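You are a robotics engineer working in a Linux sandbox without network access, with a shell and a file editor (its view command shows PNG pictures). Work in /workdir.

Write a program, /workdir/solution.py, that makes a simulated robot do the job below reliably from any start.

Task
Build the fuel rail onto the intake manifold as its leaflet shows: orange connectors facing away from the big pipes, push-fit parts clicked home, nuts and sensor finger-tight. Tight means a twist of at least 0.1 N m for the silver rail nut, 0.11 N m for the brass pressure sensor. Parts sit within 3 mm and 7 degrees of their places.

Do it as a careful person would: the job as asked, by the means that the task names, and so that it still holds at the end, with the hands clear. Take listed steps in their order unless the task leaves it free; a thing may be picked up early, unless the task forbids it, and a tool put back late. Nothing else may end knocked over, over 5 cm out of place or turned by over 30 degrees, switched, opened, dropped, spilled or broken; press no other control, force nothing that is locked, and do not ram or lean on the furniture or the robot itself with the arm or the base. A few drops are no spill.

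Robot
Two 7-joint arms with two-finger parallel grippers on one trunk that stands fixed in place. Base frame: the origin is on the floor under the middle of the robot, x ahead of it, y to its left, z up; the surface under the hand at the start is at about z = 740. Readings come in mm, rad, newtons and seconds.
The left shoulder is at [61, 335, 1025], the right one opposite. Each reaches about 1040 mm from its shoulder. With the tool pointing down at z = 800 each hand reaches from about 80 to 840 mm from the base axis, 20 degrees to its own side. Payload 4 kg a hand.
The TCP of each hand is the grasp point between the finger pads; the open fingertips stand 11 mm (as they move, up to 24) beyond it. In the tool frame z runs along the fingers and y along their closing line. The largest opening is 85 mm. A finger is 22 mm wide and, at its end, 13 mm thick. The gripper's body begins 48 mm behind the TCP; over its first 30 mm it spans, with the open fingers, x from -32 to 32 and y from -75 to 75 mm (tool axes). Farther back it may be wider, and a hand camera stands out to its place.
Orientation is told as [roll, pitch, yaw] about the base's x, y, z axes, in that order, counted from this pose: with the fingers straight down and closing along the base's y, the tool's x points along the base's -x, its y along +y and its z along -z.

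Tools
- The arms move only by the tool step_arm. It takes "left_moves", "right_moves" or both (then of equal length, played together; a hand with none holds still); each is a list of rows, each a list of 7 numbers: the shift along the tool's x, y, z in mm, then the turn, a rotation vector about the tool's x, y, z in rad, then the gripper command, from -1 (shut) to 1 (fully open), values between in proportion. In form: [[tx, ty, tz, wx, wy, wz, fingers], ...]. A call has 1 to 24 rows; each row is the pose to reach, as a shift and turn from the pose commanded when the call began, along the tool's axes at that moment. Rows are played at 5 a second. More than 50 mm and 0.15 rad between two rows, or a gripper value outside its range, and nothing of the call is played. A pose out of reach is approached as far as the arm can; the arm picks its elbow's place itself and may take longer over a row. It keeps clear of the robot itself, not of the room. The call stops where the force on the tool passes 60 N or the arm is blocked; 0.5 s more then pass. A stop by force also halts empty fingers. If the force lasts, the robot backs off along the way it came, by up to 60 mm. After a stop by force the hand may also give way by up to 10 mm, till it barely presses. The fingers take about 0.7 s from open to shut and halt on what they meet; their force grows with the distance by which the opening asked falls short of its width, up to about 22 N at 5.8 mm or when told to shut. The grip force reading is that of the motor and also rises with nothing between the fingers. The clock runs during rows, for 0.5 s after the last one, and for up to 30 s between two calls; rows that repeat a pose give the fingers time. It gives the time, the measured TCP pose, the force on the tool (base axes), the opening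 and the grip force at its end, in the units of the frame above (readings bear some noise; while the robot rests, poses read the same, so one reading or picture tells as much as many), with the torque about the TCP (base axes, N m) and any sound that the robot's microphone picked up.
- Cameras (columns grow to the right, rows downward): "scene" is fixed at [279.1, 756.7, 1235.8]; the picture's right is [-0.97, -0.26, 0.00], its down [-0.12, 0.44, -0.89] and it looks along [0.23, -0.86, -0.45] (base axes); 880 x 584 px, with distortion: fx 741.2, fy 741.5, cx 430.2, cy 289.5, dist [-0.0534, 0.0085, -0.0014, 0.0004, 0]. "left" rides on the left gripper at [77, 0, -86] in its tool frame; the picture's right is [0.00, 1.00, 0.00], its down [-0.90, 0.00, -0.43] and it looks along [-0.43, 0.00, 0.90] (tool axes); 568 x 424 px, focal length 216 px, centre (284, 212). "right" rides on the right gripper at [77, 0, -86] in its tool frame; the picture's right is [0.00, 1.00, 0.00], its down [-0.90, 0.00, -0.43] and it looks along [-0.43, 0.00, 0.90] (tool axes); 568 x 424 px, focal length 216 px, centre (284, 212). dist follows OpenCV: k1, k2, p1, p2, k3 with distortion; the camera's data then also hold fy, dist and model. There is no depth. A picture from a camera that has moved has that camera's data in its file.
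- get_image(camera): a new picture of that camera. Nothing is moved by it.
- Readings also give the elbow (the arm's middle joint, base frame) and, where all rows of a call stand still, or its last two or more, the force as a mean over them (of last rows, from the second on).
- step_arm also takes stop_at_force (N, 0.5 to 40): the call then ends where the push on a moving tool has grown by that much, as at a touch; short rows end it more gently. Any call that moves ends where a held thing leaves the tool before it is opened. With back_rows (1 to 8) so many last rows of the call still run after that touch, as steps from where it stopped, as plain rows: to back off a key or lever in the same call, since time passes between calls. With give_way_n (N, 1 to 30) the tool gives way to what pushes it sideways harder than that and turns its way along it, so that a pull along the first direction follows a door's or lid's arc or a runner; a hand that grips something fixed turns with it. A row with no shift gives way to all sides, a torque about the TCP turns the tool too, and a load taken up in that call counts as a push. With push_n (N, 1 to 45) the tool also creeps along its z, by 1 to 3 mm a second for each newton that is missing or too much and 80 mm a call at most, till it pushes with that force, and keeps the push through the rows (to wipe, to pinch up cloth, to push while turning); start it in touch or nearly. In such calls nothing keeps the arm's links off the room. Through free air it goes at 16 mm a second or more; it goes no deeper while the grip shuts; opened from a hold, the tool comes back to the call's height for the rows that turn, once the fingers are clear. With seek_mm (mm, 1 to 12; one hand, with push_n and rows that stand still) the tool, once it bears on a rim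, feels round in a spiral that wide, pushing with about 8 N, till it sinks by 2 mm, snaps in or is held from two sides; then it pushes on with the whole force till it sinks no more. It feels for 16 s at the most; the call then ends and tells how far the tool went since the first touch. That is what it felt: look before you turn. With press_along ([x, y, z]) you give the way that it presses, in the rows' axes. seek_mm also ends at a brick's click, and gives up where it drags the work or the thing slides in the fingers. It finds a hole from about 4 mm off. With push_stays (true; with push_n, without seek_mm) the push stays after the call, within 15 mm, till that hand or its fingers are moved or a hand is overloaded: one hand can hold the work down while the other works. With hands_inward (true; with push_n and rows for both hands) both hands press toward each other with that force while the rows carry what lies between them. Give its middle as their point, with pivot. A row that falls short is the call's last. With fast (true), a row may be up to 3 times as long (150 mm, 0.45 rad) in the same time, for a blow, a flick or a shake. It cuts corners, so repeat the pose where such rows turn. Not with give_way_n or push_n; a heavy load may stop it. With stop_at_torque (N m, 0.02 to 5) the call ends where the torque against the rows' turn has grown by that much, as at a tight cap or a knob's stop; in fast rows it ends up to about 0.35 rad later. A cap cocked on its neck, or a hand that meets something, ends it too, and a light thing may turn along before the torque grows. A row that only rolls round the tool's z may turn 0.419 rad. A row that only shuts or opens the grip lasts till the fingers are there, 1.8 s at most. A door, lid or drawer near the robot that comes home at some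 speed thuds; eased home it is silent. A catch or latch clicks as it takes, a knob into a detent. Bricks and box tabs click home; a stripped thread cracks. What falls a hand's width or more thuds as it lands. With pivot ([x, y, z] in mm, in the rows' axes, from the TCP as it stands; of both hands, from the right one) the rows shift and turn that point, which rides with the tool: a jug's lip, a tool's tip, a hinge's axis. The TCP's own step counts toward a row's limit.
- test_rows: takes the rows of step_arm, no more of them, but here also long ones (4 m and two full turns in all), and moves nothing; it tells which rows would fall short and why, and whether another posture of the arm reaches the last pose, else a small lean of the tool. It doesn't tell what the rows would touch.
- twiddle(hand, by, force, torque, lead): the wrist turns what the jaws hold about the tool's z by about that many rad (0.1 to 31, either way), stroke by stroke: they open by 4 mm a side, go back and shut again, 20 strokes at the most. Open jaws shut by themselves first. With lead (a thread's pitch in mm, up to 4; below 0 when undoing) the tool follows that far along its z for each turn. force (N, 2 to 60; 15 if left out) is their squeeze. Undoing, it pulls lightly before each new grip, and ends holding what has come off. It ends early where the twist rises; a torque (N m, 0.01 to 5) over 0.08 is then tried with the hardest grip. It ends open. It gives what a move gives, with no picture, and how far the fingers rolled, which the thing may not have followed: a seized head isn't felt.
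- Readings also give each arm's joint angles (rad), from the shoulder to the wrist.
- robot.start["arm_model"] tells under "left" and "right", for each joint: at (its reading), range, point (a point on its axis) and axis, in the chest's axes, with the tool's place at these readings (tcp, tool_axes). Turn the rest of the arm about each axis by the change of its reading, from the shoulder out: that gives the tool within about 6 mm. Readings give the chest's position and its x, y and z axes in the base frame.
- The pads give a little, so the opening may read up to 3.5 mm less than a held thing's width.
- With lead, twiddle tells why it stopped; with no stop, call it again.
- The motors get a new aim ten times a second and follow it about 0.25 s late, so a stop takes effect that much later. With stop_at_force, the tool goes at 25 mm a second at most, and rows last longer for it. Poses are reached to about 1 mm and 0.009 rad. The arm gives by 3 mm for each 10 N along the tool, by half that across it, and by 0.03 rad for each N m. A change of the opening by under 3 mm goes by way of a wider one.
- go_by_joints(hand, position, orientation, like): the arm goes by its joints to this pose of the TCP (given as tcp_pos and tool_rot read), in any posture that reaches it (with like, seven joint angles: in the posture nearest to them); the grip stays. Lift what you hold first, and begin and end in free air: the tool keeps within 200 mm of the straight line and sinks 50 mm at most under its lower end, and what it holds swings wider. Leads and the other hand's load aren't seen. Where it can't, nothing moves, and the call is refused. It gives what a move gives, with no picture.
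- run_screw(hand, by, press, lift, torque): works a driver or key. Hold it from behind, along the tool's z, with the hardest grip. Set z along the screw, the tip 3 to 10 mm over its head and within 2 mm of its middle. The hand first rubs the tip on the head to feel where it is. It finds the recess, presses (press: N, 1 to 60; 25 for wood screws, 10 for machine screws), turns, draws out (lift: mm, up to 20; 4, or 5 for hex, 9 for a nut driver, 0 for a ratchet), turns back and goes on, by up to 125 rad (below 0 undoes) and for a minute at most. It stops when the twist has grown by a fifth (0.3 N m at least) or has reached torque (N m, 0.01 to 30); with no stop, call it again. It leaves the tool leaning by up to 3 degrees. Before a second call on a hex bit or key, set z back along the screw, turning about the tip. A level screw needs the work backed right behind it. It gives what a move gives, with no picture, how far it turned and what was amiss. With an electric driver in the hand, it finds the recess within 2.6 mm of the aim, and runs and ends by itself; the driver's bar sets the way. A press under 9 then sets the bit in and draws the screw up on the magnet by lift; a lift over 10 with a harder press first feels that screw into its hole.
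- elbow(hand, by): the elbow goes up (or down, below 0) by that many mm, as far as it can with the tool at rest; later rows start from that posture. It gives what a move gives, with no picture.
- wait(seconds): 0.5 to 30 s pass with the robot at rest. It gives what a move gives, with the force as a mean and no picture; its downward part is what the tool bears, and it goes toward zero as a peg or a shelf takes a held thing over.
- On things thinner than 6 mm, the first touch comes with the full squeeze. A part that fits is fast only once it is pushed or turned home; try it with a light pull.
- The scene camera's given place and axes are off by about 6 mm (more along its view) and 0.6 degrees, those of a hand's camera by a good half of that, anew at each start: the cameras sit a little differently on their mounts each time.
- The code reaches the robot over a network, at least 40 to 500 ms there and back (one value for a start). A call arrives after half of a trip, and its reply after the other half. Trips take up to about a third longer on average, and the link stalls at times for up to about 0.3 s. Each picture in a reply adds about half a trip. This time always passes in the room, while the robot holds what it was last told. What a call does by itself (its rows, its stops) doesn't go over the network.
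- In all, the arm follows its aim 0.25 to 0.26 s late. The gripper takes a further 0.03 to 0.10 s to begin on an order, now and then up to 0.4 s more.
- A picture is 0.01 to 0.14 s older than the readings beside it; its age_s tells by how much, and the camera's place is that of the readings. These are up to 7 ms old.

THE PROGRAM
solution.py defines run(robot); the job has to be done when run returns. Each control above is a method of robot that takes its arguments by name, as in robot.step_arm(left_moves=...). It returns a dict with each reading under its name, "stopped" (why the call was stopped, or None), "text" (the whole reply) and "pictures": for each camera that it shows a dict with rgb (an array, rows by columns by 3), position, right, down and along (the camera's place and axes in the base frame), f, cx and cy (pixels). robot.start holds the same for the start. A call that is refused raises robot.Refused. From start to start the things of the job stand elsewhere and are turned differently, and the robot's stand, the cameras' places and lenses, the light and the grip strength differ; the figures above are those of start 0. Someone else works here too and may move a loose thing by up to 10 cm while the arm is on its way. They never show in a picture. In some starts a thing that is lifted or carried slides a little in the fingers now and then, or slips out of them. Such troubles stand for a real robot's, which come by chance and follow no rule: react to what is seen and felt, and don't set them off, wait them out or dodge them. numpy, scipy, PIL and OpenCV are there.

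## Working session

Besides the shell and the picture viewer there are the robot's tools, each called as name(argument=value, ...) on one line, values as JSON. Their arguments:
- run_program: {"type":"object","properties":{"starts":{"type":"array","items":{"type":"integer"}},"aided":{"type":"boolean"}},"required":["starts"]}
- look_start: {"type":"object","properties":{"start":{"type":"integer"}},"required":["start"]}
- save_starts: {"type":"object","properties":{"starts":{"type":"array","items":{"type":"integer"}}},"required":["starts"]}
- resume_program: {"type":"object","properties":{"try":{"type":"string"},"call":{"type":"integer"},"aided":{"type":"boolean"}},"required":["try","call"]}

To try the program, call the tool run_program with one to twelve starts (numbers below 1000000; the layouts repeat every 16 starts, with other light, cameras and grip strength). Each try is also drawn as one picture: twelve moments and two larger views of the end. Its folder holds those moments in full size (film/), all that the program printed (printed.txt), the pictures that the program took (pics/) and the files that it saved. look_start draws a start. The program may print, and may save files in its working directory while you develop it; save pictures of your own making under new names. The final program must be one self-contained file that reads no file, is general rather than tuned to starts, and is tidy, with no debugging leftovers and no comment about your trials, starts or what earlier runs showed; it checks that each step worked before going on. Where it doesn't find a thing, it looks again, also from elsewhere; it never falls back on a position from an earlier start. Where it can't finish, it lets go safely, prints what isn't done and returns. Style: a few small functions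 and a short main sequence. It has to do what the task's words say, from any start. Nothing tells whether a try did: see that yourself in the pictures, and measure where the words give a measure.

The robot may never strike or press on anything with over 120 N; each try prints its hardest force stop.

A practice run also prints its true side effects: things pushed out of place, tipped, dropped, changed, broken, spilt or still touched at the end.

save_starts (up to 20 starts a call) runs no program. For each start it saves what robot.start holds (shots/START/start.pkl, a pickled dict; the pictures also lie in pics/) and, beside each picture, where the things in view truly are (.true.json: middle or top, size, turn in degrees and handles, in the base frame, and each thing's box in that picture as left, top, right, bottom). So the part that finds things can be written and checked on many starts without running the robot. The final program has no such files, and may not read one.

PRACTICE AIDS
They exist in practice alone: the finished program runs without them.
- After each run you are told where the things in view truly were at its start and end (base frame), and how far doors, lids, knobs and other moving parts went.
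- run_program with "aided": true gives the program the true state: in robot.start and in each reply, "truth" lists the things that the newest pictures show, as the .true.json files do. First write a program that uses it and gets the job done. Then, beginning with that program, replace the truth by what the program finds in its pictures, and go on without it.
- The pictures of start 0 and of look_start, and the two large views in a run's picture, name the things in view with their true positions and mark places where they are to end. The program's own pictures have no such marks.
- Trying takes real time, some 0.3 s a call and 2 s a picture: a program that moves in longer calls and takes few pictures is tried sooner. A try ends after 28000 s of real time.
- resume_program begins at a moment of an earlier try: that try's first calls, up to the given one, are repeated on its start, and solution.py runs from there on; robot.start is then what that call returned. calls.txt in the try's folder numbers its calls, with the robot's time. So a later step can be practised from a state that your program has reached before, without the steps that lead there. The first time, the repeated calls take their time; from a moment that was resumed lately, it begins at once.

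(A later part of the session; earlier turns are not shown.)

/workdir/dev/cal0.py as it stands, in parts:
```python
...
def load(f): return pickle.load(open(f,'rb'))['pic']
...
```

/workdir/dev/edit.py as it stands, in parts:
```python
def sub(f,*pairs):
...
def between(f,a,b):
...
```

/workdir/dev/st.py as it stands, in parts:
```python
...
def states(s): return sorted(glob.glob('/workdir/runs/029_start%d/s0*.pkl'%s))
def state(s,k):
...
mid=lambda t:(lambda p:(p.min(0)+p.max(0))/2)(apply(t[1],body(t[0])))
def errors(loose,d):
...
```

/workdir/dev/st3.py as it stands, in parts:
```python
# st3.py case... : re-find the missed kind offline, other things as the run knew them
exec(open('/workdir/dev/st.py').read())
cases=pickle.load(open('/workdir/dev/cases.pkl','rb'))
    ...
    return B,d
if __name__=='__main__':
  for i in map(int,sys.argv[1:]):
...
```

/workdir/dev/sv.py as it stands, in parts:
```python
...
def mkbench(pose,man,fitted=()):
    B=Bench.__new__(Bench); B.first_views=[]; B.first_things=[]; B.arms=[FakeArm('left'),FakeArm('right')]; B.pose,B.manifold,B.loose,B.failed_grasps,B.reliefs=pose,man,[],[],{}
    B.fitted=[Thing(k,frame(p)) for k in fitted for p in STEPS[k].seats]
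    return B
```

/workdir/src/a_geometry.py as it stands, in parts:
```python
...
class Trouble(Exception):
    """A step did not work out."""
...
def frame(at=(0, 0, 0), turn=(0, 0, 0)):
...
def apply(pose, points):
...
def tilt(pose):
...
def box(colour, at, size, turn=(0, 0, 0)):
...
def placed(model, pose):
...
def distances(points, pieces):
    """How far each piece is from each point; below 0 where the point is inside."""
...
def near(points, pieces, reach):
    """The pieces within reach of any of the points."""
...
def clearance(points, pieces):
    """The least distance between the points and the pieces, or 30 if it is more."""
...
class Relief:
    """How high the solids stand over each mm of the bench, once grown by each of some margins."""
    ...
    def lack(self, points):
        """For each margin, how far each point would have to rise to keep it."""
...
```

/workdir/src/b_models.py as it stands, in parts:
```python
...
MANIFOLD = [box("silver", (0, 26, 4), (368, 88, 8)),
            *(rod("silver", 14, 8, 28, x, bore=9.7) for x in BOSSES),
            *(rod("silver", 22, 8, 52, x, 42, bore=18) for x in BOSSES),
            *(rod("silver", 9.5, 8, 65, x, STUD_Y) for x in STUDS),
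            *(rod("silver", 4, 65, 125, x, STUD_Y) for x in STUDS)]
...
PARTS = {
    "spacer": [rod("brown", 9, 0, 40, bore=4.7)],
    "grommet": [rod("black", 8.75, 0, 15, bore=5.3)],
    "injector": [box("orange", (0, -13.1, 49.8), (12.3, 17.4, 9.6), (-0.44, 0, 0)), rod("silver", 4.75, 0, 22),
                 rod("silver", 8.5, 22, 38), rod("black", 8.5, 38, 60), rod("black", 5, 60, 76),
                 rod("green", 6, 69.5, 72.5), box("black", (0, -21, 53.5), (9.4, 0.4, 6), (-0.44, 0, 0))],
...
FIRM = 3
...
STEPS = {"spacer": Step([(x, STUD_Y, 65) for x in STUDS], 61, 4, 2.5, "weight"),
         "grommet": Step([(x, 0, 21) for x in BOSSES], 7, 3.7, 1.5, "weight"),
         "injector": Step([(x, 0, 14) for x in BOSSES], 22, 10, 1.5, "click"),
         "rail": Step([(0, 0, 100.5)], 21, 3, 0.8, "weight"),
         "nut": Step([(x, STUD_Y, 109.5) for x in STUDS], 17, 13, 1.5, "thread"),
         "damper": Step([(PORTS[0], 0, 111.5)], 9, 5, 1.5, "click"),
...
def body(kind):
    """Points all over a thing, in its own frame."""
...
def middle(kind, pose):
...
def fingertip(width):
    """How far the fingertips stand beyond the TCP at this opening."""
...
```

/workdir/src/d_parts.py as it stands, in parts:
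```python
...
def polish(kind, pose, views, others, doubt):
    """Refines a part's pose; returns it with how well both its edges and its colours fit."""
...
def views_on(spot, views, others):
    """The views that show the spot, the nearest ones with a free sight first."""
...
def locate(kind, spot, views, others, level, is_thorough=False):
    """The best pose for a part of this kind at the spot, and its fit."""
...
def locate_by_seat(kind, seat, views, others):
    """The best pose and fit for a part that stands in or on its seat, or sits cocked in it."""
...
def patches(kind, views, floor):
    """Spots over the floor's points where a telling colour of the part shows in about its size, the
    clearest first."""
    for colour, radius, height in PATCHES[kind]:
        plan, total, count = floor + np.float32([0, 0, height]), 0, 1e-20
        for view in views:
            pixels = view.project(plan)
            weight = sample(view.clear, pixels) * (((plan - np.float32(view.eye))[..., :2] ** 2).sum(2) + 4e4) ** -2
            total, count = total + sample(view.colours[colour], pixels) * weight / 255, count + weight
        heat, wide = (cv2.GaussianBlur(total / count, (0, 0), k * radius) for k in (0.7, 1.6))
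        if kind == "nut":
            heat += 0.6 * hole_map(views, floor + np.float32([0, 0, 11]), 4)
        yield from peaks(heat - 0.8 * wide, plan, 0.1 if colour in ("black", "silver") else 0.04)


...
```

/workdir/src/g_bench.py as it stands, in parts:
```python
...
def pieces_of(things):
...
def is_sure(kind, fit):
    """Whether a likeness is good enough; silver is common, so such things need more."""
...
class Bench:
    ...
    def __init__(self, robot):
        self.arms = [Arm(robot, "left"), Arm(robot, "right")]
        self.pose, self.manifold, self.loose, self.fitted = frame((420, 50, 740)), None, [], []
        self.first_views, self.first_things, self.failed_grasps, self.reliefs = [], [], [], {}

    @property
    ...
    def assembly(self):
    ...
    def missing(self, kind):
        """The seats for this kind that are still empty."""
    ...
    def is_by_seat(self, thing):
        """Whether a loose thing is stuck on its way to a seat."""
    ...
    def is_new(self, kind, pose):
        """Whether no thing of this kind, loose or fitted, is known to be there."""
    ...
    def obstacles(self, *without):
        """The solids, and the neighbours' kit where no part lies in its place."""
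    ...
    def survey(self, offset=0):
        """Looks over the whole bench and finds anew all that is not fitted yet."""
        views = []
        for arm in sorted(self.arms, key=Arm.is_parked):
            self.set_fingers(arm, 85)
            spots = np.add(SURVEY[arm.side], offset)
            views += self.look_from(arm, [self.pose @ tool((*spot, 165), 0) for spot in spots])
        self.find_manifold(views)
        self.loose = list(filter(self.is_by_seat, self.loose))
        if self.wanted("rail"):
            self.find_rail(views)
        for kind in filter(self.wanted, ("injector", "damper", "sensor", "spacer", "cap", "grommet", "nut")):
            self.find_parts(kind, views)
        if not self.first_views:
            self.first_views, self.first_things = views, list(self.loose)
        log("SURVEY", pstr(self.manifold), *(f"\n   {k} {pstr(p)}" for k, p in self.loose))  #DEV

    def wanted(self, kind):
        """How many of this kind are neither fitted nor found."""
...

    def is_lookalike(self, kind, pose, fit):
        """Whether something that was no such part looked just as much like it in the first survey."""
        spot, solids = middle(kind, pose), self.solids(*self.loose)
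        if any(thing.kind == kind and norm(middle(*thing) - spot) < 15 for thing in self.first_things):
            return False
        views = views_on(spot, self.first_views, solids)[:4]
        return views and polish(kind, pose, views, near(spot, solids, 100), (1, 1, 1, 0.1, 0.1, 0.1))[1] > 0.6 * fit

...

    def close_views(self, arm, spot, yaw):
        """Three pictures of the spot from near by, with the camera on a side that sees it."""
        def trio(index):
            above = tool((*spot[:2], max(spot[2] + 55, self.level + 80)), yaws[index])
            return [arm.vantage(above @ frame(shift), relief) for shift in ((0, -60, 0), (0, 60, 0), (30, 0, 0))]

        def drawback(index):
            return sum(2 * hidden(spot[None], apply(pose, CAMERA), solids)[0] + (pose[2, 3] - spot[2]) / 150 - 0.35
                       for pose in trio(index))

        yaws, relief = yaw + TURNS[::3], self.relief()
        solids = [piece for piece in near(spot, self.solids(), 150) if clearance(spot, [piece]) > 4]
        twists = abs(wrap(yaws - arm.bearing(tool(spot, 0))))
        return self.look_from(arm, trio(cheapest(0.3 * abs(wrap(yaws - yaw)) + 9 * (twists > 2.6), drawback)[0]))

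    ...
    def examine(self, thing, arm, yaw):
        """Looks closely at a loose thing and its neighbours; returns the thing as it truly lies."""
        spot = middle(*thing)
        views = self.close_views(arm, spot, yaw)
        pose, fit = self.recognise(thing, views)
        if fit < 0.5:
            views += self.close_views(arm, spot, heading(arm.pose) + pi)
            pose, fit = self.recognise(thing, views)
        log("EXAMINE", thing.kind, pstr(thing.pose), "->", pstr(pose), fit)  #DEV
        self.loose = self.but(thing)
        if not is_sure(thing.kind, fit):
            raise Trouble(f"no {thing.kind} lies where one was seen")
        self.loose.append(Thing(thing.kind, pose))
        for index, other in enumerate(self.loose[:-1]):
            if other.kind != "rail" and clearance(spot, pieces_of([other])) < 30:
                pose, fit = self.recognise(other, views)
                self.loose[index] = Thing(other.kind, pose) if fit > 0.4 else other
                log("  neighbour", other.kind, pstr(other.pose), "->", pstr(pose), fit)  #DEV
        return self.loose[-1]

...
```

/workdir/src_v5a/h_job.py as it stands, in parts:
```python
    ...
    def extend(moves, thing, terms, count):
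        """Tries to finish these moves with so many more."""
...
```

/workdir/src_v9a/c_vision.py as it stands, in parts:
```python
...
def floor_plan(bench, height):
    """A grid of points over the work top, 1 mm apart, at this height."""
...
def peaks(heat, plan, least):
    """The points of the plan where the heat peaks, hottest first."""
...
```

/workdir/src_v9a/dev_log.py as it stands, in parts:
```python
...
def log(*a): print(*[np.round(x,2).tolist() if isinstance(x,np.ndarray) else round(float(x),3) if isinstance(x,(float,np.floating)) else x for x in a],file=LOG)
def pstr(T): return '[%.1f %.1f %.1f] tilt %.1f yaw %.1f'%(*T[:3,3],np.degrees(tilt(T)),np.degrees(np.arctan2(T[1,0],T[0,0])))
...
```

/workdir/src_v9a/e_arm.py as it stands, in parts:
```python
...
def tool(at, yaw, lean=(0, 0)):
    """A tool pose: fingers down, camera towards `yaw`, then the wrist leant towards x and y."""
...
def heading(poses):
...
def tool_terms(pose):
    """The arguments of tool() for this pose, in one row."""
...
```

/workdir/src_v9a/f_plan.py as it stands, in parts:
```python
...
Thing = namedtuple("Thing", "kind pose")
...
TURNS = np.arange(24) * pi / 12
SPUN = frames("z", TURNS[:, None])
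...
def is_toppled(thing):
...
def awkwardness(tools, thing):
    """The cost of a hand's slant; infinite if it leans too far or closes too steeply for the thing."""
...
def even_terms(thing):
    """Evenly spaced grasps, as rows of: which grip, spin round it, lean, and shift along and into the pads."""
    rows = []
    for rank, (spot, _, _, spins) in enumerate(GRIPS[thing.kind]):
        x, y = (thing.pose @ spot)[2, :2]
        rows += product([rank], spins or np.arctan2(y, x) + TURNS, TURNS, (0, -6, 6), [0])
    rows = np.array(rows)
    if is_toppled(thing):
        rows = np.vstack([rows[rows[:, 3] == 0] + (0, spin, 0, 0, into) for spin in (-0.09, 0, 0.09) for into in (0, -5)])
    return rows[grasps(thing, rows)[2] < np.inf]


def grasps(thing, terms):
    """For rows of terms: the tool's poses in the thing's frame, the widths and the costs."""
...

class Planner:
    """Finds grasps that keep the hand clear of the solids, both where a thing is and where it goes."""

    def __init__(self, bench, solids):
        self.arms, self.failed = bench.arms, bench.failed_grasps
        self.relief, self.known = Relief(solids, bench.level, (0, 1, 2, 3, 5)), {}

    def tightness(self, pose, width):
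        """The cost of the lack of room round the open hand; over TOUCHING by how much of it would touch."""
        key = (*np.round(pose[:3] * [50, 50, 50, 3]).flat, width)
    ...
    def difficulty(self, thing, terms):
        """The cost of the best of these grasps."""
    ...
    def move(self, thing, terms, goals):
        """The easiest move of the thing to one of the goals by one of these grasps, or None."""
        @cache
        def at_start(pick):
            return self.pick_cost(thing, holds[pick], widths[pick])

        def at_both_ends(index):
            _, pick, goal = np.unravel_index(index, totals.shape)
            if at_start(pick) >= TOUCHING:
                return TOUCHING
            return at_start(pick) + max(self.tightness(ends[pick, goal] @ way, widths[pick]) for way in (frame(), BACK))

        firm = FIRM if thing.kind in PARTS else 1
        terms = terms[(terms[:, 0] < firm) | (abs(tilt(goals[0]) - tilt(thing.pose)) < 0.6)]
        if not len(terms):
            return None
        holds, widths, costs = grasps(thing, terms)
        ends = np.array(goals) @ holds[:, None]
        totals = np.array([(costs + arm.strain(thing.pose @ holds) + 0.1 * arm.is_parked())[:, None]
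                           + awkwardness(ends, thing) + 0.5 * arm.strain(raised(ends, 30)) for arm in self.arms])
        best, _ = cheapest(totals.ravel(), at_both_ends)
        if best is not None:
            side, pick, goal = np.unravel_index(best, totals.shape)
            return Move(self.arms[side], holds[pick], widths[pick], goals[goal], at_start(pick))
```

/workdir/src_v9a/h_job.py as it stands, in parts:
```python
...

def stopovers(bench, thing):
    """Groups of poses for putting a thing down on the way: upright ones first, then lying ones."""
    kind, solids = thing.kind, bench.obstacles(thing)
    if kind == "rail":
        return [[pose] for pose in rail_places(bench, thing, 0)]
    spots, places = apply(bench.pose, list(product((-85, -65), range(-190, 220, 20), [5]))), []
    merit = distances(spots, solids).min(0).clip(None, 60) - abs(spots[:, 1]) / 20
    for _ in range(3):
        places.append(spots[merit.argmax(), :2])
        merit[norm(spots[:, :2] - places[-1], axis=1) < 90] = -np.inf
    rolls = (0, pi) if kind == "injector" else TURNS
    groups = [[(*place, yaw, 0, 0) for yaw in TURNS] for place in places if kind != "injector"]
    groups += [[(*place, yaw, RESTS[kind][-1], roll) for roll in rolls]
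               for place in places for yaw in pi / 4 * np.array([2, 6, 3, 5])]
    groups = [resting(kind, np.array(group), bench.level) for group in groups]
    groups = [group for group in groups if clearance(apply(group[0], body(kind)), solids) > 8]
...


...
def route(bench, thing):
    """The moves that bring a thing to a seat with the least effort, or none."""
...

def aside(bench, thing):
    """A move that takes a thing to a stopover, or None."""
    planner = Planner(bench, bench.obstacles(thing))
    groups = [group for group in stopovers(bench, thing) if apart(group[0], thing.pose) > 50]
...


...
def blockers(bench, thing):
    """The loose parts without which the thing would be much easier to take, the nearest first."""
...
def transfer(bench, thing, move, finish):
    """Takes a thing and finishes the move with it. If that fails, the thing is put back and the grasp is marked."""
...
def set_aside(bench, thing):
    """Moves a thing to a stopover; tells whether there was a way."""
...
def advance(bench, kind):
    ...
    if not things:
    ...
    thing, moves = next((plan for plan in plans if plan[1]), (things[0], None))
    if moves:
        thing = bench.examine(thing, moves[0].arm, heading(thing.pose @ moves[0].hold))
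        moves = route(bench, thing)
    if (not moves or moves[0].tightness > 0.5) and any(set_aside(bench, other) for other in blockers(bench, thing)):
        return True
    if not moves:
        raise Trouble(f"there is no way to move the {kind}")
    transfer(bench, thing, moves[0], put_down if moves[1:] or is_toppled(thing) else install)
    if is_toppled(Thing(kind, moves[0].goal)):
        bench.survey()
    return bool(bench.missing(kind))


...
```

```bash
cd /workdir; cat > /tmp/e2.py <<'E'
exec(open('dev/edit.py').read())
sub('d_parts.py',
'''    """Spots over the floor's points where a telling colour of the part shows in about its size, the
    clearest first."""''','''    """For each telling colour of the part, the spots over the floor's points where it shows in about
    that size, the clearest first."""''',
'''        yield from peaks(heat - 0.8''','''        yield peaks(heat - 0.8''')
sub('g_bench.py',
'''        self.first_views, self.first_things, self.failed_grasps, self.reliefs = [], [], [], {}
''','''        self.first_views, self.first_things, self.mistakes = [], [], []
        self.failed_grasps, self.reliefs = [], {}
''',
between('g_bench.py','''    def is_lookalike(self''','''    def close_views'''),
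'''    def discounted(self, kind, pose, fit):
        """The fit, less where a close look has found no such part, and none where a part is known or where
        something else looked as much like one in the first survey."""
        def count(things):
            return sum(thing.kind == kind and norm(middle(*thing) - spot) < 12 for thing in things)

        spot, solids = middle(kind, pose), self.solids(*self.loose)
        if not count(self.first_things) and (views := views_on(spot, self.first_views, solids)[:4]):
            log("     then", polish(kind, pose, views, near(spot, solids, 100), (1, 1, 1, 0.1, 0.1, 0.1))[1]) if fit > 0.22 else 0  #DEV
            if polish(kind, pose, views, near(spot, solids, 100), (1, 1, 1, 0.1, 0.1, 0.1))[1] > 0.65 * fit:
                return 0
        return self.is_new(kind, pose) * (fit - 0.1 * count(self.mistakes))

    def candidates(self, kind, views):
        """Yields poses and fits for this kind: from the bench's top, the empty seats and the tops of the solids."""
        def is_free(spot):
            return (spot[0] > self.pose[0, 3] - 165 and clearance(spot, tried) > 6
                    and clearance(spot, solids) > (-6 if kind == "injector" else 1))

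        def over(floor):
            for spots in patches(kind, views, floor):
                for spot in islice(filter(is_free, spots), 20):
                    pose, fit = self.locate(kind, spot, views, solids)
                    tried.extend(placed(PARTS[kind], pose) if fit > 0.4 else [box("", spot, (0, 0, 0))])
                    yield pose, fit

        solids, floor = self.solids(), floor_plan(self.pose, 0)
        tried = pieces_of(thing for thing in self.loose if thing.kind == kind)
        yield from over(floor)
        for seat in self.missing(kind):
            yield self.locate_by_seat(kind, seat, views, solids)
        bulky = self.solids(*(thing for thing in self.loose if thing.kind in PARTS))
        floor[..., 2] += Relief(bulky, self.level, [3]).lack(floor.reshape(-1, 3)).reshape(floor.shape[:2]) - 3
        yield from over(floor)

    def find_parts(self, kind, views):
        """Adds the best likenesses of this kind to the loose things, as many as are still wanted."""
        found = []
        for pose, fit in self.candidates(kind, views):
            log("  candidate", kind, pstr(inv(self.pose) @ pose), fit) if fit > 0.22 else 0  #DEV
            found.append((pose, self.discounted(kind, pose, fit)))
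            if sum(is_sure(kind, fit - 0.15) for _, fit in found) >= self.wanted(kind):
                break
        for pose, fit in sorted(found, key=lambda found: -found[1]):
            if is_sure(kind, fit + 0.08) and self.wanted(kind) and self.is_new(kind, pose):
                self.loose.append(Thing(kind, pose))
                log("  found", kind, fit)  #DEV

''',
'''        if not is_sure(thing.kind, fit):
''','''        if not is_sure(thing.kind, fit):
            self.mistakes.append(thing)
''')
E
python3 /tmp/e2.py; sed -i 's/B.first_views=\[\];/B.mistakes=[]; B.first_views=[];/' dev/sv.py
(python3 dev/st3.py 0 10 11 15 23 34  > /tmp/a.txt 2>&1 &  python3 dev/st3.py 24 26 32 42 43 18 > /tmp/b.txt 2>&1; wait); cat /tmp/a.txt /tmp/b.txt | sed ':a;N;$!ba;s/\n     then/ then/g' | cut -c1-120
```

```text
== case 0 grommet [ 87. 144.  28.] 0 wanted 1
  candidate grommet [-5.7 -274.0 0.1] tilt 0.0 yaw -145.9 0.35 then 0.437
  candidate grommet [-4.1 -323.3 0.0] tilt 0.0 yaw -45.8 0.425 then 0.549
  candidate grommet [3.2 -380.4 0.2] tilt 0.0 yaw 147.4 0.375 then 0.509
  candidate grommet [-74.7 -405.7 6.3] tilt 47.4 yaw 47.3 0.388 then 0.37
  candidate grommet [211.0 110.3 8.7] tilt 90.0 yaw 90.7 0.226 then 0.078
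  candidate grommet [87.4 143.9 21.1] tilt 0.3 yaw -89.6 0.755 then 0.294
  found grommet 0.755
  -> [([0.3, 0.4, 0.1], 0)] 15 s
== case 10 nut [110.  95. 124.] 0 wanted 2
  candidate nut [194.9 -148.3 15.4] tilt 130.4 yaw 91.8 0.229 then 0.348
  candidate nut [186.7 152.1 8.8] tilt 97.4 yaw -78.3 0.265 then 0.286
  candidate nut [187.0 6.2 16.4] tilt 131.3 yaw -84.6 0.23 then 0.099
  candidate nut [-5.6 283.6 8.9] tilt 97.4 yaw -57.5 0.338 then 0.009
  candidate nut [193.6 76.2 12.8] tilt 97.4 yaw 106.9 0.226 then 0.094
  candidate nut [258.4 -217.4 9.0] tilt 100.6 yaw 167.3 0.235 then 0.109
  candidate nut [110.4 95.7 118.2] tilt 0.5 yaw -90.4 0.577 then 0.122
  candidate nut [111.4 -99.0 112.8] tilt 31.7 yaw -97.2 0.27 then 0.106
  candidate nut [186.3 -157.8 16.6] tilt 131.6 yaw -85.7 0.233 then 0.356
  candidate nut [185.1 164.2 -0.1] tilt 0.0 yaw -30.2 0.22 then 0.301
  candidate nut [230.5 -326.2 10.0] tilt 0.0 yaw 124.6 0.273 then 0.265
  candidate nut [-5.5 283.8 8.9] tilt 97.4 yaw -58.3 0.319 then 0.01
  found nut 0.577
  found nut 0.338
  -> [([0.6, 0.3, -0.4], 0), ([-117.3, 192.6, -115.2], 97)] 48 s
== case 11 grommet [ 27. 137.  10.] 90 wanted 1
  candidate grommet [6.8 -265.5 8.7] tilt 90.0 yaw 162.4 0.319 then 0.494
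  candidate grommet [9.2 -327.1 8.8] tilt 90.0 yaw 131.2 0.273 then 0.43
  candidate grommet [29.8 130.0 8.7] tilt 90.0 yaw 125.2 0.369 then 0.005
  candidate grommet [-5.6 -382.3 0.1] tilt 0.0 yaw 106.6 0.353 then 0.512
  candidate grommet [-75.5 -406.7 4.7] tilt 36.2 yaw 55.5 0.335 then 0.393
  candidate grommet [210.9 -118.3 8.6] tilt 90.0 yaw 86.1 0.239 then 0.186
  candidate grommet [74.1 145.2 24.0] tilt 26.0 yaw -92.5 0.252 then 0.236
  candidate grommet [71.0 54.3 23.8] tilt 27.5 yaw -89.8 0.229 then 0.193
  candidate grommet [68.8 -44.1 23.6] tilt 25.0 yaw -92.5 0.268 then 0.307
  candidate grommet [71.8 -145.6 23.0] tilt 29.9 yaw -89.1 0.309 then 0.311
  found grommet 0.369
  -> [([-1.1, -0.8, -1.1], 90)] 34 s
== case 15 injector [-24. 144.  11.] 69 wanted 1
  candidate injector [-76.6 201.4 8.4] tilt 89.5 yaw -159.6 0.574
  candidate injector [-6.2 243.9 8.1] tilt 89.2 yaw -100.9 0.551 then 0.079
  candidate injector [-29.8 -69.1 8.2] tilt 89.8 yaw -86.2 0.578
  candidate injector [-29.8 -69.1 8.2] tilt 89.8 yaw -86.7 0.602
  candidate injector [-6.2 243.9 8.2] tilt 89.3 yaw -98.6 0.567 then 0.082
  candidate injector [-6.2 244.0 8.0] tilt 89.1 yaw -104.1 0.556 then 0.081
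  candidate injector [-6.5 244.2 7.7] tilt 88.8 yaw 46.1 0.283 then 0.046
  candidate injector [-29.9 -69.1 8.1] tilt 89.8 yaw 96.2 0.33
  candidate injector [-6.5 244.2 7.7] tilt 88.8 yaw -12.2 0.302 then 0.049
  candidate injector [-23.0 107.1 3.9] tilt 68.3 yaw -172.1 0.524 then 0.036
  found injector 0.524
  -> [([-1.7, -2.1, 7.2], 68)] 84 s
== case 23 grommet [ 134. -191.   32.] 26 wanted 1
  candidate grommet [-3.0 -263.9 0.0] tilt 0.0 yaw -36.5 0.244 then 0.437
  candidate grommet [0.3 -316.7 8.5] tilt 90.0 yaw -52.5 0.27 then 0.389
  candidate grommet [-5.5 -382.5 0.0] tilt 0.0 yaw -31.9 0.343 then 0.438
  candidate grommet [175.6 -247.9 10.3] tilt 82.9 yaw 93.1 0.331 then 0.042
  candidate grommet [-75.5 -406.5 5.3] tilt 38.7 yaw 48.8 0.333 then 0.392
  candidate grommet [-141.2 -133.3 8.5] tilt 90.0 yaw -82.4 0.315 then 0.129
  candidate grommet [138.1 -191.0 24.8] tilt 30.1 yaw 90.9 0.438 then 0.271
  candidate grommet [125.8 96.3 22.8] tilt 24.2 yaw 92.8 0.257 then 0.172
  candidate grommet [126.0 -196.6 36.8] tilt 90.0 yaw 35.2 0.325 then 0.177
  found grommet 0.438
  -> [([0.4, -0.0, -0.2], 30)] 31 s
== case 34 grommet [84. 85. 16.] 90 wanted 1
  candidate grommet [-3.5 -264.3 -0.1] tilt 0.0 yaw -43.1 0.255 then 0.383
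  candidate grommet [-3.8 -323.0 0.2] tilt 0.0 yaw -44.4 0.305 then 0.409
  candidate grommet [-78.8 -400.1 8.7] tilt 90.0 yaw -42.4 0.241 then 0.23
  candidate grommet [-7.4 -384.6 -0.0] tilt 0.0 yaw -44.1 0.375 then 0.344
  candidate grommet [-77.3 -298.8 6.4] tilt 57.2 yaw -40.9 0.252 then 0.177
  candidate grommet [177.9 -270.0 140.6] tilt 72.5 yaw 8.3 0.236 then 0.086
  candidate grommet [83.4 86.0 7.8] tilt 0.0 yaw -56.7 0.244 then 0.001
  found grommet 0.244
  -> [([-0.4, 0.7, -0.9], 0)] 25 s
== case 24 nut [154.  -7.   9.] 93 wanted 1
  candidate nut [185.6 164.1 4.1] tilt 0.0 yaw -12.1 0.231 then 0.221
  candidate nut [195.0 -159.5 4.1] tilt 0.0 yaw 175.6 0.275 then 0.258
  candidate nut [100.3 -143.9 109.5] tilt 0.7 yaw 91.6 0.315 then 0.208
  candidate nut [95.3 45.3 112.1] tilt 25.6 yaw 92.6 0.295 then 0.144
  candidate nut [230.9 -329.2 9.9] tilt 0.0 yaw -138.2 0.27 then 0.267
  -> [] 58 s
== case 26 injector [ 32. 147.  20.] 115 wanted 1
  candidate injector [-78.0 13.0 8.5] tilt 89.3 yaw -100.4 0.487
  candidate injector [-40.9 25.9 8.6] tilt 89.7 yaw -98.5 0.521
  candidate injector [-78.0 13.2 8.6] tilt 89.8 yaw -88.1 0.273
  candidate injector [-40.9 25.9 8.7] tilt 89.8 yaw -121.0 0.273
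  candidate injector [-40.8 26.1 8.4] tilt 89.5 yaw -94.4 0.455
  candidate injector [-40.8 26.2 8.3] tilt 89.5 yaw -84.6 0.528
  candidate injector [-115.4 228.4 7.7] tilt 88.8 yaw 63.7 0.414
  candidate injector [4.0 134.8 42.8] tilt 116.0 yaw 140.9 0.277 then 0.042
  candidate injector [-77.9 13.0 8.5] tilt 89.3 yaw -100.2 0.494
  candidate injector [-40.9 25.9 8.7] tilt 89.7 yaw -101.1 0.523
  candidate injector [-40.8 26.0 8.6] tilt 89.7 yaw -94.5 0.508
  candidate injector [-40.9 25.9 8.6] tilt 89.7 yaw -90.9 0.463
  candidate injector [-115.4 228.4 7.5] tilt 88.6 yaw 59.6 0.416
  candidate injector [-40.9 25.9 8.6] tilt 89.6 yaw -96.2 0.531
  found injector 0.277
  -> [([3.4, -0.4, 5.3], 116)] 217 s
== case 32 grommet [  89. -150.   31.] 41 wanted 1
  candidate grommet [-3.0 -263.9 0.0] tilt 0.0 yaw 140.5 0.379 then 0.528
  candidate grommet [-3.6 -322.1 0.1] tilt 0.0 yaw 171.3 0.437 then 0.541
  candidate grommet [-74.9 -406.4 4.7] tilt 37.2 yaw 73.4 0.397 then 0.452
  candidate grommet [-6.6 -383.9 0.1] tilt 0.0 yaw 168.1 0.325 then 0.455
  candidate grommet [82.1 136.3 21.4] tilt 0.2 yaw -88.8 0.708 then 0.259
  candidate grommet [86.5 42.3 22.8] tilt 27.4 yaw -85.7 0.336 then 0.287
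  candidate grommet [83.9 -55.3 21.7] tilt 23.1 yaw -90.1 0.382 then 0.319
  candidate grommet [86.0 -153.4 24.4] tilt 33.7 yaw -83.3 0.585 then 0.332
  found grommet 0.585
  -> [([0.0, -0.2, -0.3], 34)] 13 s
== case 42 grommet [68. 60. 28.] 0 wanted 1
  candidate grommet [-2.6 -263.9 0.0] tilt 0.0 yaw 154.7 0.231 then 0.363
  candidate grommet [3.6 -325.8 0.2] tilt 0.0 yaw 4.6 0.309 then 0.395
  candidate grommet [3.9 -382.3 0.1] tilt 0.0 yaw -1.9 0.268 then 0.403
  candidate grommet [-74.5 -405.8 6.3] tilt 47.0 yaw 45.7 0.302 then 0.321
  candidate grommet [126.6 -128.0 60.2] tilt 90.0 yaw -178.0 0.227 then 0.116
  found grommet 0.227
  -> [([50.9, -188.0, 31.9], 90)] 30 s
== case 43 grommet [23. 67.  9.] 90 wanted 2
  candidate grommet [4.3 -380.9 0.1] tilt 0.0 yaw 20.3 0.249 then 0.422
  candidate grommet [22.0 67.1 -0.1] tilt 0.0 yaw 39.9 0.268 then 0.011
  candidate grommet [-74.6 -406.6 4.7] tilt 29.4 yaw 76.9 0.267 then 0.311
  found grommet 0.268
  -> [([-1.1, 0.4, -2.0], 0)] 23 s
== case 18 cap [273. -73.  10.] 0 wanted 2
  candidate cap [110.7 -214.0 0.5] tilt 0.0 yaw -89.9 0.696
  found cap 0.696
  -> [([-162.5, -141.0, -0.7], 0)] 4 s
```

```bash
cd /workdir; sed -i 's/is_sure(kind, fit - 0.15) for/is_sure(kind, fit - 0.12) for/' src/g_bench.py; cat > dev/st4.py <<'E'
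# landed poses -> realistic benches
exec(open('/workdir/dev/st.py').read())
out=[]
for s in (0,1,2,3,5,6,8,9,12,13,14,15):
    d0=state(s,0); seen=[mid(t) for t in d0['loose']]
    for k in range(1,len(states(s))):
        d=state(s,k); _,false=errors(d['loose'],d)
        for t in d['loose']:
            if t[0]=='rail' or any(norm(mid(t)-m)<6 for m in seen): continue
            if any(t is f for f in false) and t[0]!='cap': continue
            seen.append(mid(t))
            rail=[x for x in d0['loose'] if x[0]=='rail']
            out.append((s,k,d['pose'],d['man'],t,[x for x in d['loose'] if x is not t and x[0]!='rail' and (x[0]=='cap' or all(x is not f for f in false))]+rail))
pickle.dump(out,open('/workdir/dev/landed.pkl','wb')); print(len(out))
E
python3 dev/st4.py; cat > dev/st5.py <<'E'
exec(open('/workdir/dev/st.py').read())
L=pickle.load(open('/workdir/dev/landed.pkl','rb')); order=list(STEPS)
def real_bench(i):
    s,k,pose,man,t,rest=L[i]; before=order[:order.index(t[0])]; B=mkbench(pose,man,before); th=Thing(*t)
    B.loose=[th]+[Thing(*x) for x in rest if x[0] not in before and clearance(apply(x[1],body(x[0])),placed(B.assembly(),man))>-3]
    return B,th
if __name__=='__main__':
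  for i in range(int(sys.argv[1]),len(L),2):
    B,th=real_bench(i); gap=clearance(mid(th),B.solids(*B.loose))
    if gap>28 and (abs(np.degrees(tilt(th.pose))-90)<12 or tilt(th.pose)<.1): continue
    t0=time.time(); r=route(B,th)
    print(i,L[i][:2],th.kind,apply(inv(B.pose),mid(th)).round(),'t%.0f'%np.degrees(tilt(th.pose)),'gap %.0f'%gap,[round(m.tightness,1) for m in r] or ('NOWAY aside',bool(aside(B,th)),'diff %.1f'%difficulty(B,th,B.obstacles(th)),[b.kind for b in blockers(B,th)]),'%.0f s'%(time.time()-t0),flush=True)
E
(timeout 560 python3 dev/st5.py 0 > /tmp/a.txt 2>&1 & timeout 560 python3 dev/st5.py 1 > /tmp/b.txt 2>&1; wait); sort -n /tmp/a.txt /tmp/b.txt
```

```text
105
1 (0, 2) grommet [ 87. 145.  34.] t21 gap 6 [np.float64(0.2)] 2 s
2 (0, 7) spacer [58. 37.  9.] t90 gap 12 [np.float64(0.4), np.float64(0.0)] 4 s
3 (0, 8) spacer [28. 30.  9.] t90 gap 9 ('NOWAY aside', False, 'diff 20.0', []) 12 s
4 (0, 9) cap [32. -7.  9.] t0 gap 8 [np.float64(1.5)] 21 s
5 (0, 9) cap [21. 68. 10.] t0 gap 6 ('NOWAY aside', False, 'diff 20.0', []) 7 s
7 (0, 13) injector [224.   8.   9.] t89 gap 22 [np.float64(0.2), np.float64(0.0), np.float64(0.0)] 3 s
8 (0, 14) injector [159.  10.  18.] t68 gap 24 ('NOWAY aside', False, 'diff 2.5', []) 7 s
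9 (1, 1) grommet [ 71. -47.  35.] t0 gap 7 [np.float64(0.0)] 1 s
10 (1, 9) injector [-33. 107.  22.] t119 gap 19 [np.float64(0.0), np.float64(0.0), np.float64(0.0)] 8 s
14 (1, 13) cap [ 39. 159.   8.] t86 gap 14 ('NOWAY aside', False, 'diff 20.0', []) 11 s
16 (1, 15) injector [ 70. -14.  24.] t81 gap 16 [np.float64(0.8), np.float64(0.0)] 4 s
17 (1, 16) injector [ 36. 107.   8.] t89 gap 16 [np.float64(0.0), np.float64(0.0), np.float64(0.0)] 5 s
18 (1, 16) injector [-38.  97.  20.] t116 gap 24 [np.float64(0.2), np.float64(0.0), np.float64(0.0)] 5 s
20 (2, 4) grommet [  76. -144.   35.] t0 gap 7 [np.float64(0.2)] 1 s
24 (2, 8) injector [ 35. 173.   9.] t89 gap 21 [np.float64(0.2), np.float64(0.0), np.float64(0.0)] 1 s
25 (2, 9) injector [-34.  49.   9.] t89 gap 20 [np.float64(0.0), np.float64(0.0), np.float64(0.0)] 1 s
26 (2, 11) cap [  83. -216.    9.] t72 gap 30 ('NOWAY aside', True, 'diff 1.8', []) 11 s
28 (2, 12) damper [-36. 131.  17.] t61 gap 22 [np.float64(0.2)] 3 s
30 (2, 13) grommet [-28. 209.   9.] t82 gap 16 [np.float64(0.2), np.float64(0.2)] 7 s
43 (3, 10) grommet [-100.   24.   11.] t66 gap 30 [np.float64(0.4)] 6 s
44 (3, 11) grommet [ 70. 148.  36.] t0 gap 8 [np.float64(0.0)] 1 s
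49 (5, 2) cap [276.  12.   9.] t0 gap 9 [np.float64(0.0)] 3 s
50 (5, 3) cap [262.  50.   9.] t180 gap 23 ('NOWAY aside', False, 'diff 20.0', []) 6 s
51 (5, 4) damper [ 30. 106.  16.] t43 gap 16 ('NOWAY aside', False, 'diff 20.0', []) 6 s
52 (5, 5) spacer [34. 53. 20.] t0 gap 20 [np.float64(0.0)] 1 s
53 (5, 6) spacer [106.  98.  85.] t0 gap -3 [np.float64(0.0)] 0 s
54 (5, 8) grommet [  72. -141.   34.] t0 gap 7 [np.float64(0.0)] 1 s
57 (5, 13) spacer [100. -93. 134.] t90 gap 9 [np.float64(0.0)] 0 s
58 (6, 3) grommet [153.   7.   9.] t90 gap 15 ('NOWAY aside', True, 'diff 2.8', []) 42 s
59 (6, 7) injector [-83. 100.  16.] t74 gap 30 [np.float64(0.0), np.float64(0.0)] 1 s
63 (6, 11) injector [-32.  88.   9.] t89 gap 18 [np.float64(0.2), np.float64(0.0), np.float64(0.0)] 3 s
67 (8, 5) grommet [ 150. -221.   15.] t0 gap 7 [np.float64(0.2)] 10 s
68 (8, 8) cap [ 116. -211.   14.] t88 gap 7 ('NOWAY aside', False, 'diff 20.0', []) 8 s
69 (8, 9) spacer [-41. 128.  20.] t0 gap 27 [np.float64(0.0)] 1 s
70 (8, 12) sensor [125. -44.  20.] t100 gap 12 ('NOWAY aside', False, 'diff 20.0', []) 9 s
73 (9, 7) grommet [ 82. 138.  35.] t18 gap 7 [np.float64(0.2)] 1 s
74 (9, 13) grommet [  87. -151.   34.] t29 gap 7 [np.float64(0.4)] 1 s
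76 (12, 7) nut [ -40. -118.    5.] t0 gap 27 [np.float64(0.0)] 0 s
77 (12, 8) spacer [  23. -129.    9.] t90 gap 20 [np.float64(0.2), np.float64(0.2)] 5 s
81 (12, 14) grommet [  72. -155.    7.] t0 gap 16 [np.float64(0.2)] 2 s
82 (13, 1) grommet [67. 61. 35.] t0 gap 7 [np.float64(0.0)] 0 s
84 (13, 8) cap [ 38. -80.   9.] t116 gap 11 ('NOWAY aside', False, 'diff 20.0', []) 8 s
86 (13, 10) grommet [23. 68.  9.] t90 gap 9 [np.float64(0.0), np.float64(0.4)] 2 s
88 (13, 14) injector [-33.  96.  15.] t89 gap 19 ('NOWAY aside', False, 'diff 1.9', []) 6 s
90 (14, 2) spacer [103. 105.  86.] t0 gap -4 [np.float64(0.0)] 0 s
91 (14, 3) spacer [188. -96.  14.] t90 gap 10 ('NOWAY aside', False, 'diff 20.0', []) 7 s
92 (14, 6) injector [-33. -93.  21.] t116 gap 19 [np.float64(0.4), np.float64(0.0), np.float64(0.0)] 3 s
96 (14, 12) damper [ 33. 116.  17.] t180 gap 19 ('NOWAY aside', False, 'diff 0.6', []) 6 s
101 (15, 7) spacer [115.  69.  85.] t0 gap -3 [np.float64(0.0)] 1 s
102 (15, 11) damper [ 40. -28.  17.] t180 gap 26 [np.float64(1.5), np.float64(0.0)] 3 s
103 (15, 13) cap [  53. -211.    8.] t86 gap 22 [np.float64(0.2), np.float64(0.0)] 2 s
104 (15, 13) grommet [  92. -171.   35.] t0 gap 7 [np.float64(0.0)] 0 s
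```

```bash
cd /workdir; cat > /tmp/e3.py <<'E'
exec(open('dev/edit.py').read())
sub('f_plan.py',
'''        rows = np.vstack([rows[rows[:, 3] == 0] + (0, spin, 0, 0, into) for spin in (-0.09, 0, 0.09) for into in (0, -5)])
''','''        rows = np.vstack([rows[rows[:, 3] == 0] + step for step in product([0], (-0.09, 0, 0.09), [0], [0], (0, -5))])
''',
'''class Planner:
''','''def rough_grasps(thing):
    """Grasps from above across a part's middle, whichever way it lies; given as by grasps()."""
    spot, leans, found = middle(*thing), (0, -0.2, 0.2, -0.45, 0.45), []
    for yaw, *lean, along, depth in product(TURNS, leans, leans, (0, -7, 7), (5, 2)):
        hold = inv(thing.pose) @ tool(spot, yaw, lean)
        x, y, z = apply(inv(hold), body(thing.kind)).T
        across = y[(abs(x - along) < 12) & (z < depth + 1)]
        width = min(2 * round(np.ptp(across) / 2 + 0.3), 76)
        hold = hold @ frame((along, (across.min() + across.max()) / 2, depth - fingertip(width)))
        found.append((hold, width, awkwardness(thing.pose @ hold, thing) + 0.06 * (abs(along) + width - 2 * depth)))
    return map(np.array, zip(*found))


class Planner:
''',
'''        """The easiest move of the thing to one of the goals by one of these grasps, or None."""
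''','''        """The easiest move of the thing to one of the goals by a grasp with some of these terms, or None."""
        firm = FIRM if thing.kind in PARTS else 1
        terms = terms[(terms[:, 0] < firm) | (abs(tilt(goals[0]) - tilt(thing.pose)) < 0.6)]
        return self.move_by(thing, *grasps(thing, terms), goals) if len(terms) else None

    def move_by(self, thing, holds, widths, costs, goals):
''',
'''        firm = FIRM if thing.kind in PARTS else 1
        terms = terms[(terms[:, 0] < firm) | (abs(tilt(goals[0]) - tilt(thing.pose)) < 0.6)]
        if not len(terms):
            return None
        holds, widths, costs = grasps(thing, terms)
''','')
sub('h_job.py',
'''def stopovers(bench, thing):
''','''def free_places(bench, solids):
    """Three roomy places in front of the rack."""
    spots, places = apply(bench.pose, list(product((-85, -65), range(-190, 220, 20), [5]))), []
    merit = distances(spots, solids).min(0).clip(None, 60) - abs(spots[:, 1]) / 20
    for _ in range(3):
        places.append(spots[merit.argmax(), :2])
        merit[norm(spots[:, :2] - places[-1], axis=1) < 90] = -np.inf
    return places


def stopovers(bench, thing):
''',
'''    spots, places = apply(bench.pose, list(product((-85, -65), range(-190, 220, 20), [5]))), []
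    merit = distances(spots, solids).min(0).clip(None, 60) - abs(spots[:, 1]) / 20
    for _ in range(3):
        places.append(spots[merit.argmax(), :2])
        merit[norm(spots[:, :2] - places[-1], axis=1) < 90] = -np.inf
    rolls = (0, pi) if kind == "injector" else TURNS
''','''    places, rolls = free_places(bench, solids), (0, pi) if kind == "injector" else TURNS
''',
'''def aside(bench, thing):
    """A move that takes a thing to a stopover, or None."""
''','''def salvage(bench, thing):
    """A move that takes a part to a free place just as it lies, or None."""
    solids, lowest = bench.obstacles(thing), apply(thing.pose, body(thing.kind))[:, 2].min()
    attitude = frame(-np.r_[middle(*thing)[:2], lowest - bench.level]) @ thing.pose
    goals = [frame((*place, 0)) @ turn @ attitude for place in free_places(bench, solids) for turn in SPUN[::4]]
    goals = [goal for goal in goals if clearance(apply(goal, body(thing.kind)), solids) > 8]
    return Planner(bench, solids).move_by(thing, *rough_grasps(thing), goals) if goals else None


def aside(bench, thing):
    """A move that takes a thing to a stopover, or None."""
''',
'''    if moves:
        thing = bench.examine(thing, moves[0].arm, heading(thing.pose @ moves[0].hold))
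        moves = route(bench, thing)
    if (not moves or moves[0].tightness > 0.5) and any(set_aside(bench, other) for other in blockers(bench, thing)):
        return True
    if not moves:
        raise Trouble(f"there is no way to move the {kind}")
    transfer(bench, thing, moves[0], put_down if moves[1:] or is_toppled(thing) else install)
    if is_toppled(Thing(kind, moves[0].goal)):
        bench.survey()
    return bool(bench.missing(kind))
''','''    arm = moves[0].arm if moves else bench.arms[int(thing.pose[1, 3] < 0)]
    thing = bench.examine(thing, arm, heading(thing.pose @ moves[0].hold) if moves else 0)
    moves = route(bench, thing)
    if (not moves or moves[0].tightness > 0.5) and any(set_aside(bench, other) for other in blockers(bench, thing)):
        return True
    move = moves[0] if moves else kind in PARTS and (aside(bench, thing) or salvage(bench, thing))
    if not move:
        raise Trouble(f"there is no way to move the {kind}")
    transfer(bench, thing, move, install if bench.is_by_seat(Thing(kind, move.goal)) else put_down)
    if is_toppled(Thing(kind, move.goal)):
        bench.survey()
    return bool(bench.missing(kind))
''')
sub('g_bench.py','''        if not self.first_views:
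''','''        self.loose.sort(key=lambda thing: -clearance(middle(*thing), placed(MANIFOLD, self.manifold)))
        if not self.first_views:
''')
E
python3 /tmp/e3.py; cat > dev/st6.py <<'E'
__name__='x'; exec(open('/workdir/dev/st5.py').read())
for i in map(int,sys.argv[1:]):
    B,th=real_bench(i); t0=time.time(); m=salvage(B,th)
    print(i,th.kind,pstr(inv(B.pose)@th.pose),'man',apply(inv(B.manifold),mid(th)).round(),m and (m.arm.side,m.width,round(m.tightness,1),tool_terms(th.pose@m.hold).round(2).tolist()),'%.0f s'%(time.time()-t0),flush=True)
E
(python3 dev/st6.py 3 5 8 14 26 50 51 > /tmp/a.txt 2>&1 & python3 dev/st6.py 58 68 70 84 88 91 96 > /tmp/b.txt 2>&1; wait); sort -n /tmp/a.txt /tmp/b.txt
```

```text
3 spacer [32.6 11.0 8.8] tilt 90.0 yaw 102.4 man [-83. -27.   9.] None 3 s
5 cap [21.2 68.1 0.6] tilt 0.0 yaw 18.6 man [-126.  -24.    9.] None 1 s
8 injector [172.5 42.9 4.1] tilt 68.4 yaw -4.3 man [-46. 101.  18.] ('left', np.int64(56), np.float64(0.0), [590.81, 3.78, 771.86, -0.0, -0.2, 0.0]) 1 s
14 cap [35.3 167.4 7.0] tilt 86.0 yaw -68.3 man [-156.  -32.    9.] ('right', np.int64(22), np.float64(0.8), [413.16, 308.27, 768.12, 3.14, -0.2, -0.0]) 1 s
26 cap [88.9 -208.7 5.5] tilt 71.7 yaw -130.0 man [215.   8.   9.] ('right', np.int64(22), np.float64(0.2), [467.95, -216.02, 766.02, -0.79, 0.0, 0.0]) 1 s
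50 cap [262.3 49.9 18.1] tilt 180.0 yaw -149.1 man [-47. 192.  10.] ('left', np.int64(14), np.float64(0.0), [688.19, 99.4, 768.89, 0.0, -0.45, 0.0]) 1 s
51 damper [25.0 93.1 1.9] tilt 42.5 yaw 72.8 man [-103.  -41.   17.] ('right', np.int64(34), np.float64(0.2), [462.73, 155.79, 773.17, -0.0, -0.45, 0.0]) 1 s
58 grommet [149.2 13.1 9.2] tilt 90.0 yaw -56.2 man [  7. -33.   9.] ('left', np.int64(22), np.float64(0.0), [591.44, 56.8, 767.64, 0.0, -0.2, 0.0]) 2 s
68 cap [121.5 -202.5 13.8] tilt 87.8 yaw -121.2 man [-163.   20.   15.] None 1 s
70 sensor [128.0 -24.0 23.0] tilt 100.3 yaw 78.4 man [ 3.  6. 20.] None 2 s
84 cap [42.1 -87.7 13.9] tilt 115.8 yaw -68.4 man [ 92. -29.   9.] ('right', np.int64(24), np.float64(0.2), [464.04, 20.32, 769.0, -0.0, -0.45, 0.0]) 1 s
88 injector [-46.5 59.9 7.3] tilt 89.0 yaw -20.1 man [ -80. -108.   16.] ('left', np.int64(56), np.float64(0.2), [396.34, 188.06, 762.0, 0.26, -0.0, 0.0]) 2 s
91 spacer [185.0 -76.2 14.0] tilt 90.0 yaw -80.5 man [103. 126.  14.] ('right', np.int64(34), np.float64(1.5), [572.06, -153.7, 770.84, 1.05, -0.0, 0.0]) 1 s
96 damper [33.1 115.8 33.3] tilt 180.0 yaw -5.5 man [-104.  -36.   16.] ('right', np.int64(34), np.float64(0.8), [410.57, 65.76, 771.91, -0.0, -0.45, 0.0]) 1 s
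```

```bash
cd /workdir; sed -i 's/^mid=.*/mid=lambda t:apply(t[1],(body(t[0]).min(0)+body(t[0]).max(0))\/2)/' dev/st.py; sed -i 's/mid=lambda t:(lambda p.*/mid=lambda t:apply(t.pose,(body(t.kind).min(0)+body(t.kind).max(0))\/2)/' dev/x_drop.py
cat > dev/st7.py <<'E'
exec(open('/workdir/dev/st.py').read())
R=[]
for s in (0,1,2,3,5,6,8,9,12,13,14,15):
    last=None
    for k in range(len(states(s))):
        d=state(s,k); tr=[t for t in d['truth'] if t[0]=='rail']
        if not tr: continue
        c,tl=np.array(tr[0][1]),tr[0][2]; got=[t for t in d['loose'] if t[0]=='rail']; ok=bool(got) and norm(mid(got[0])-c)<4
        if k and (norm(c-last[0])>6 or abs(tl-last[1])>5): R.append([s,k,c,tl,[]])
        if R and R[-1][0]==s: R[-1][4].append(int(ok))
        last=c,tl
for i,r in enumerate(R): print(i,r[0],r[1],apply(inv(state(r[0],r[1])['man']),r[2]).round(),r[3],r[4])
pickle.dump(R,open('/workdir/dev/rails.pkl','wb'))
E
python3 dev/st7.py
```

```text
0 0 5 [ 1. 19. 65.] 15 [1]
1 0 6 [-0. 20. 99.] 17 [0, 0]
2 0 8 [ 1. 20. 66.] 17 [0]
3 0 9 [ 1. 20. 66.] 17 [1, 1]
4 0 11 [  0.  20. 103.] 20 [0, 0, 0, 0]
5 1 3 [ -2. 122.  39.] 5 [1, 0, 1, 1, 1, 0, 1, 1, 0, 0, 1, 1, 1, 1]
6 2 2 [-19.  85.  71.] 88 [0, 0, 0, 0, 0, 0, 0, 0, 0, 0, 0, 0, 0, 0]
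7 3 2 [-27. 160.  31.] 99 [1, 1, 1, 1, 1, 1, 1, 1, 1, 1, 1, 1, 1]
8 5 10 [ -1.  19. 102.] 17 [0, 0, 0, 0, 0, 0, 0]
9 6 1 [-40. -23.  81.] 106 [0, 1, 0, 1, 0]
10 6 6 [-28. -35.  54.] 17 [0, 0, 1, 0, 1, 1, 1, 1, 1]
11 8 1 [-2. -7. 68.] 174 [1]
12 8 2 [  20. -111.   17.] 36 [1]
13 8 3 [ -16. -115.   27.] 0 [1]
14 8 4 [-38.   1.  54.] 105 [0]
15 8 5 [-36. -23.  32.] 126 [1, 1, 0, 1, 1, 1, 0, 1, 1]
16 9 1 [-3. 76. 24.] 157 [1]
17 9 2 [ -4. 160.  18.] 154 [1]
18 9 3 [ -3. 160.  17.] 36 [1, 1, 1, 1, 1, 1, 1, 1, 1, 1, 1, 1]
19 12 3 [-0. 19. 70.] 17 [0, 0, 0, 0, 0, 0, 0]
20 12 10 [ 1. 19. 65.] 17 [0, 1]
21 12 12 [ -1.  19. 106.] 17 [0, 0]
22 12 14 [ 1. 19. 96.] 14 [0]
23 13 6 [-1. 19. 69.] 17 [0, 0, 0, 0, 0, 0, 1]
24 13 13 [-1. 17. 99.] 22 [0, 0, 0]
25 14 1 [-15. -18.  55.] 105 [1, 1, 1, 1, 1, 1, 1, 1, 1, 1, 1, 1, 1]
26 15 1 [ 10. 138.  27.] 0 [1]
27 15 2 [-31.  90.  50.] 117 [0, 0, 0, 0, 0, 0, 0, 0, 0, 0, 0, 0, 0]
```

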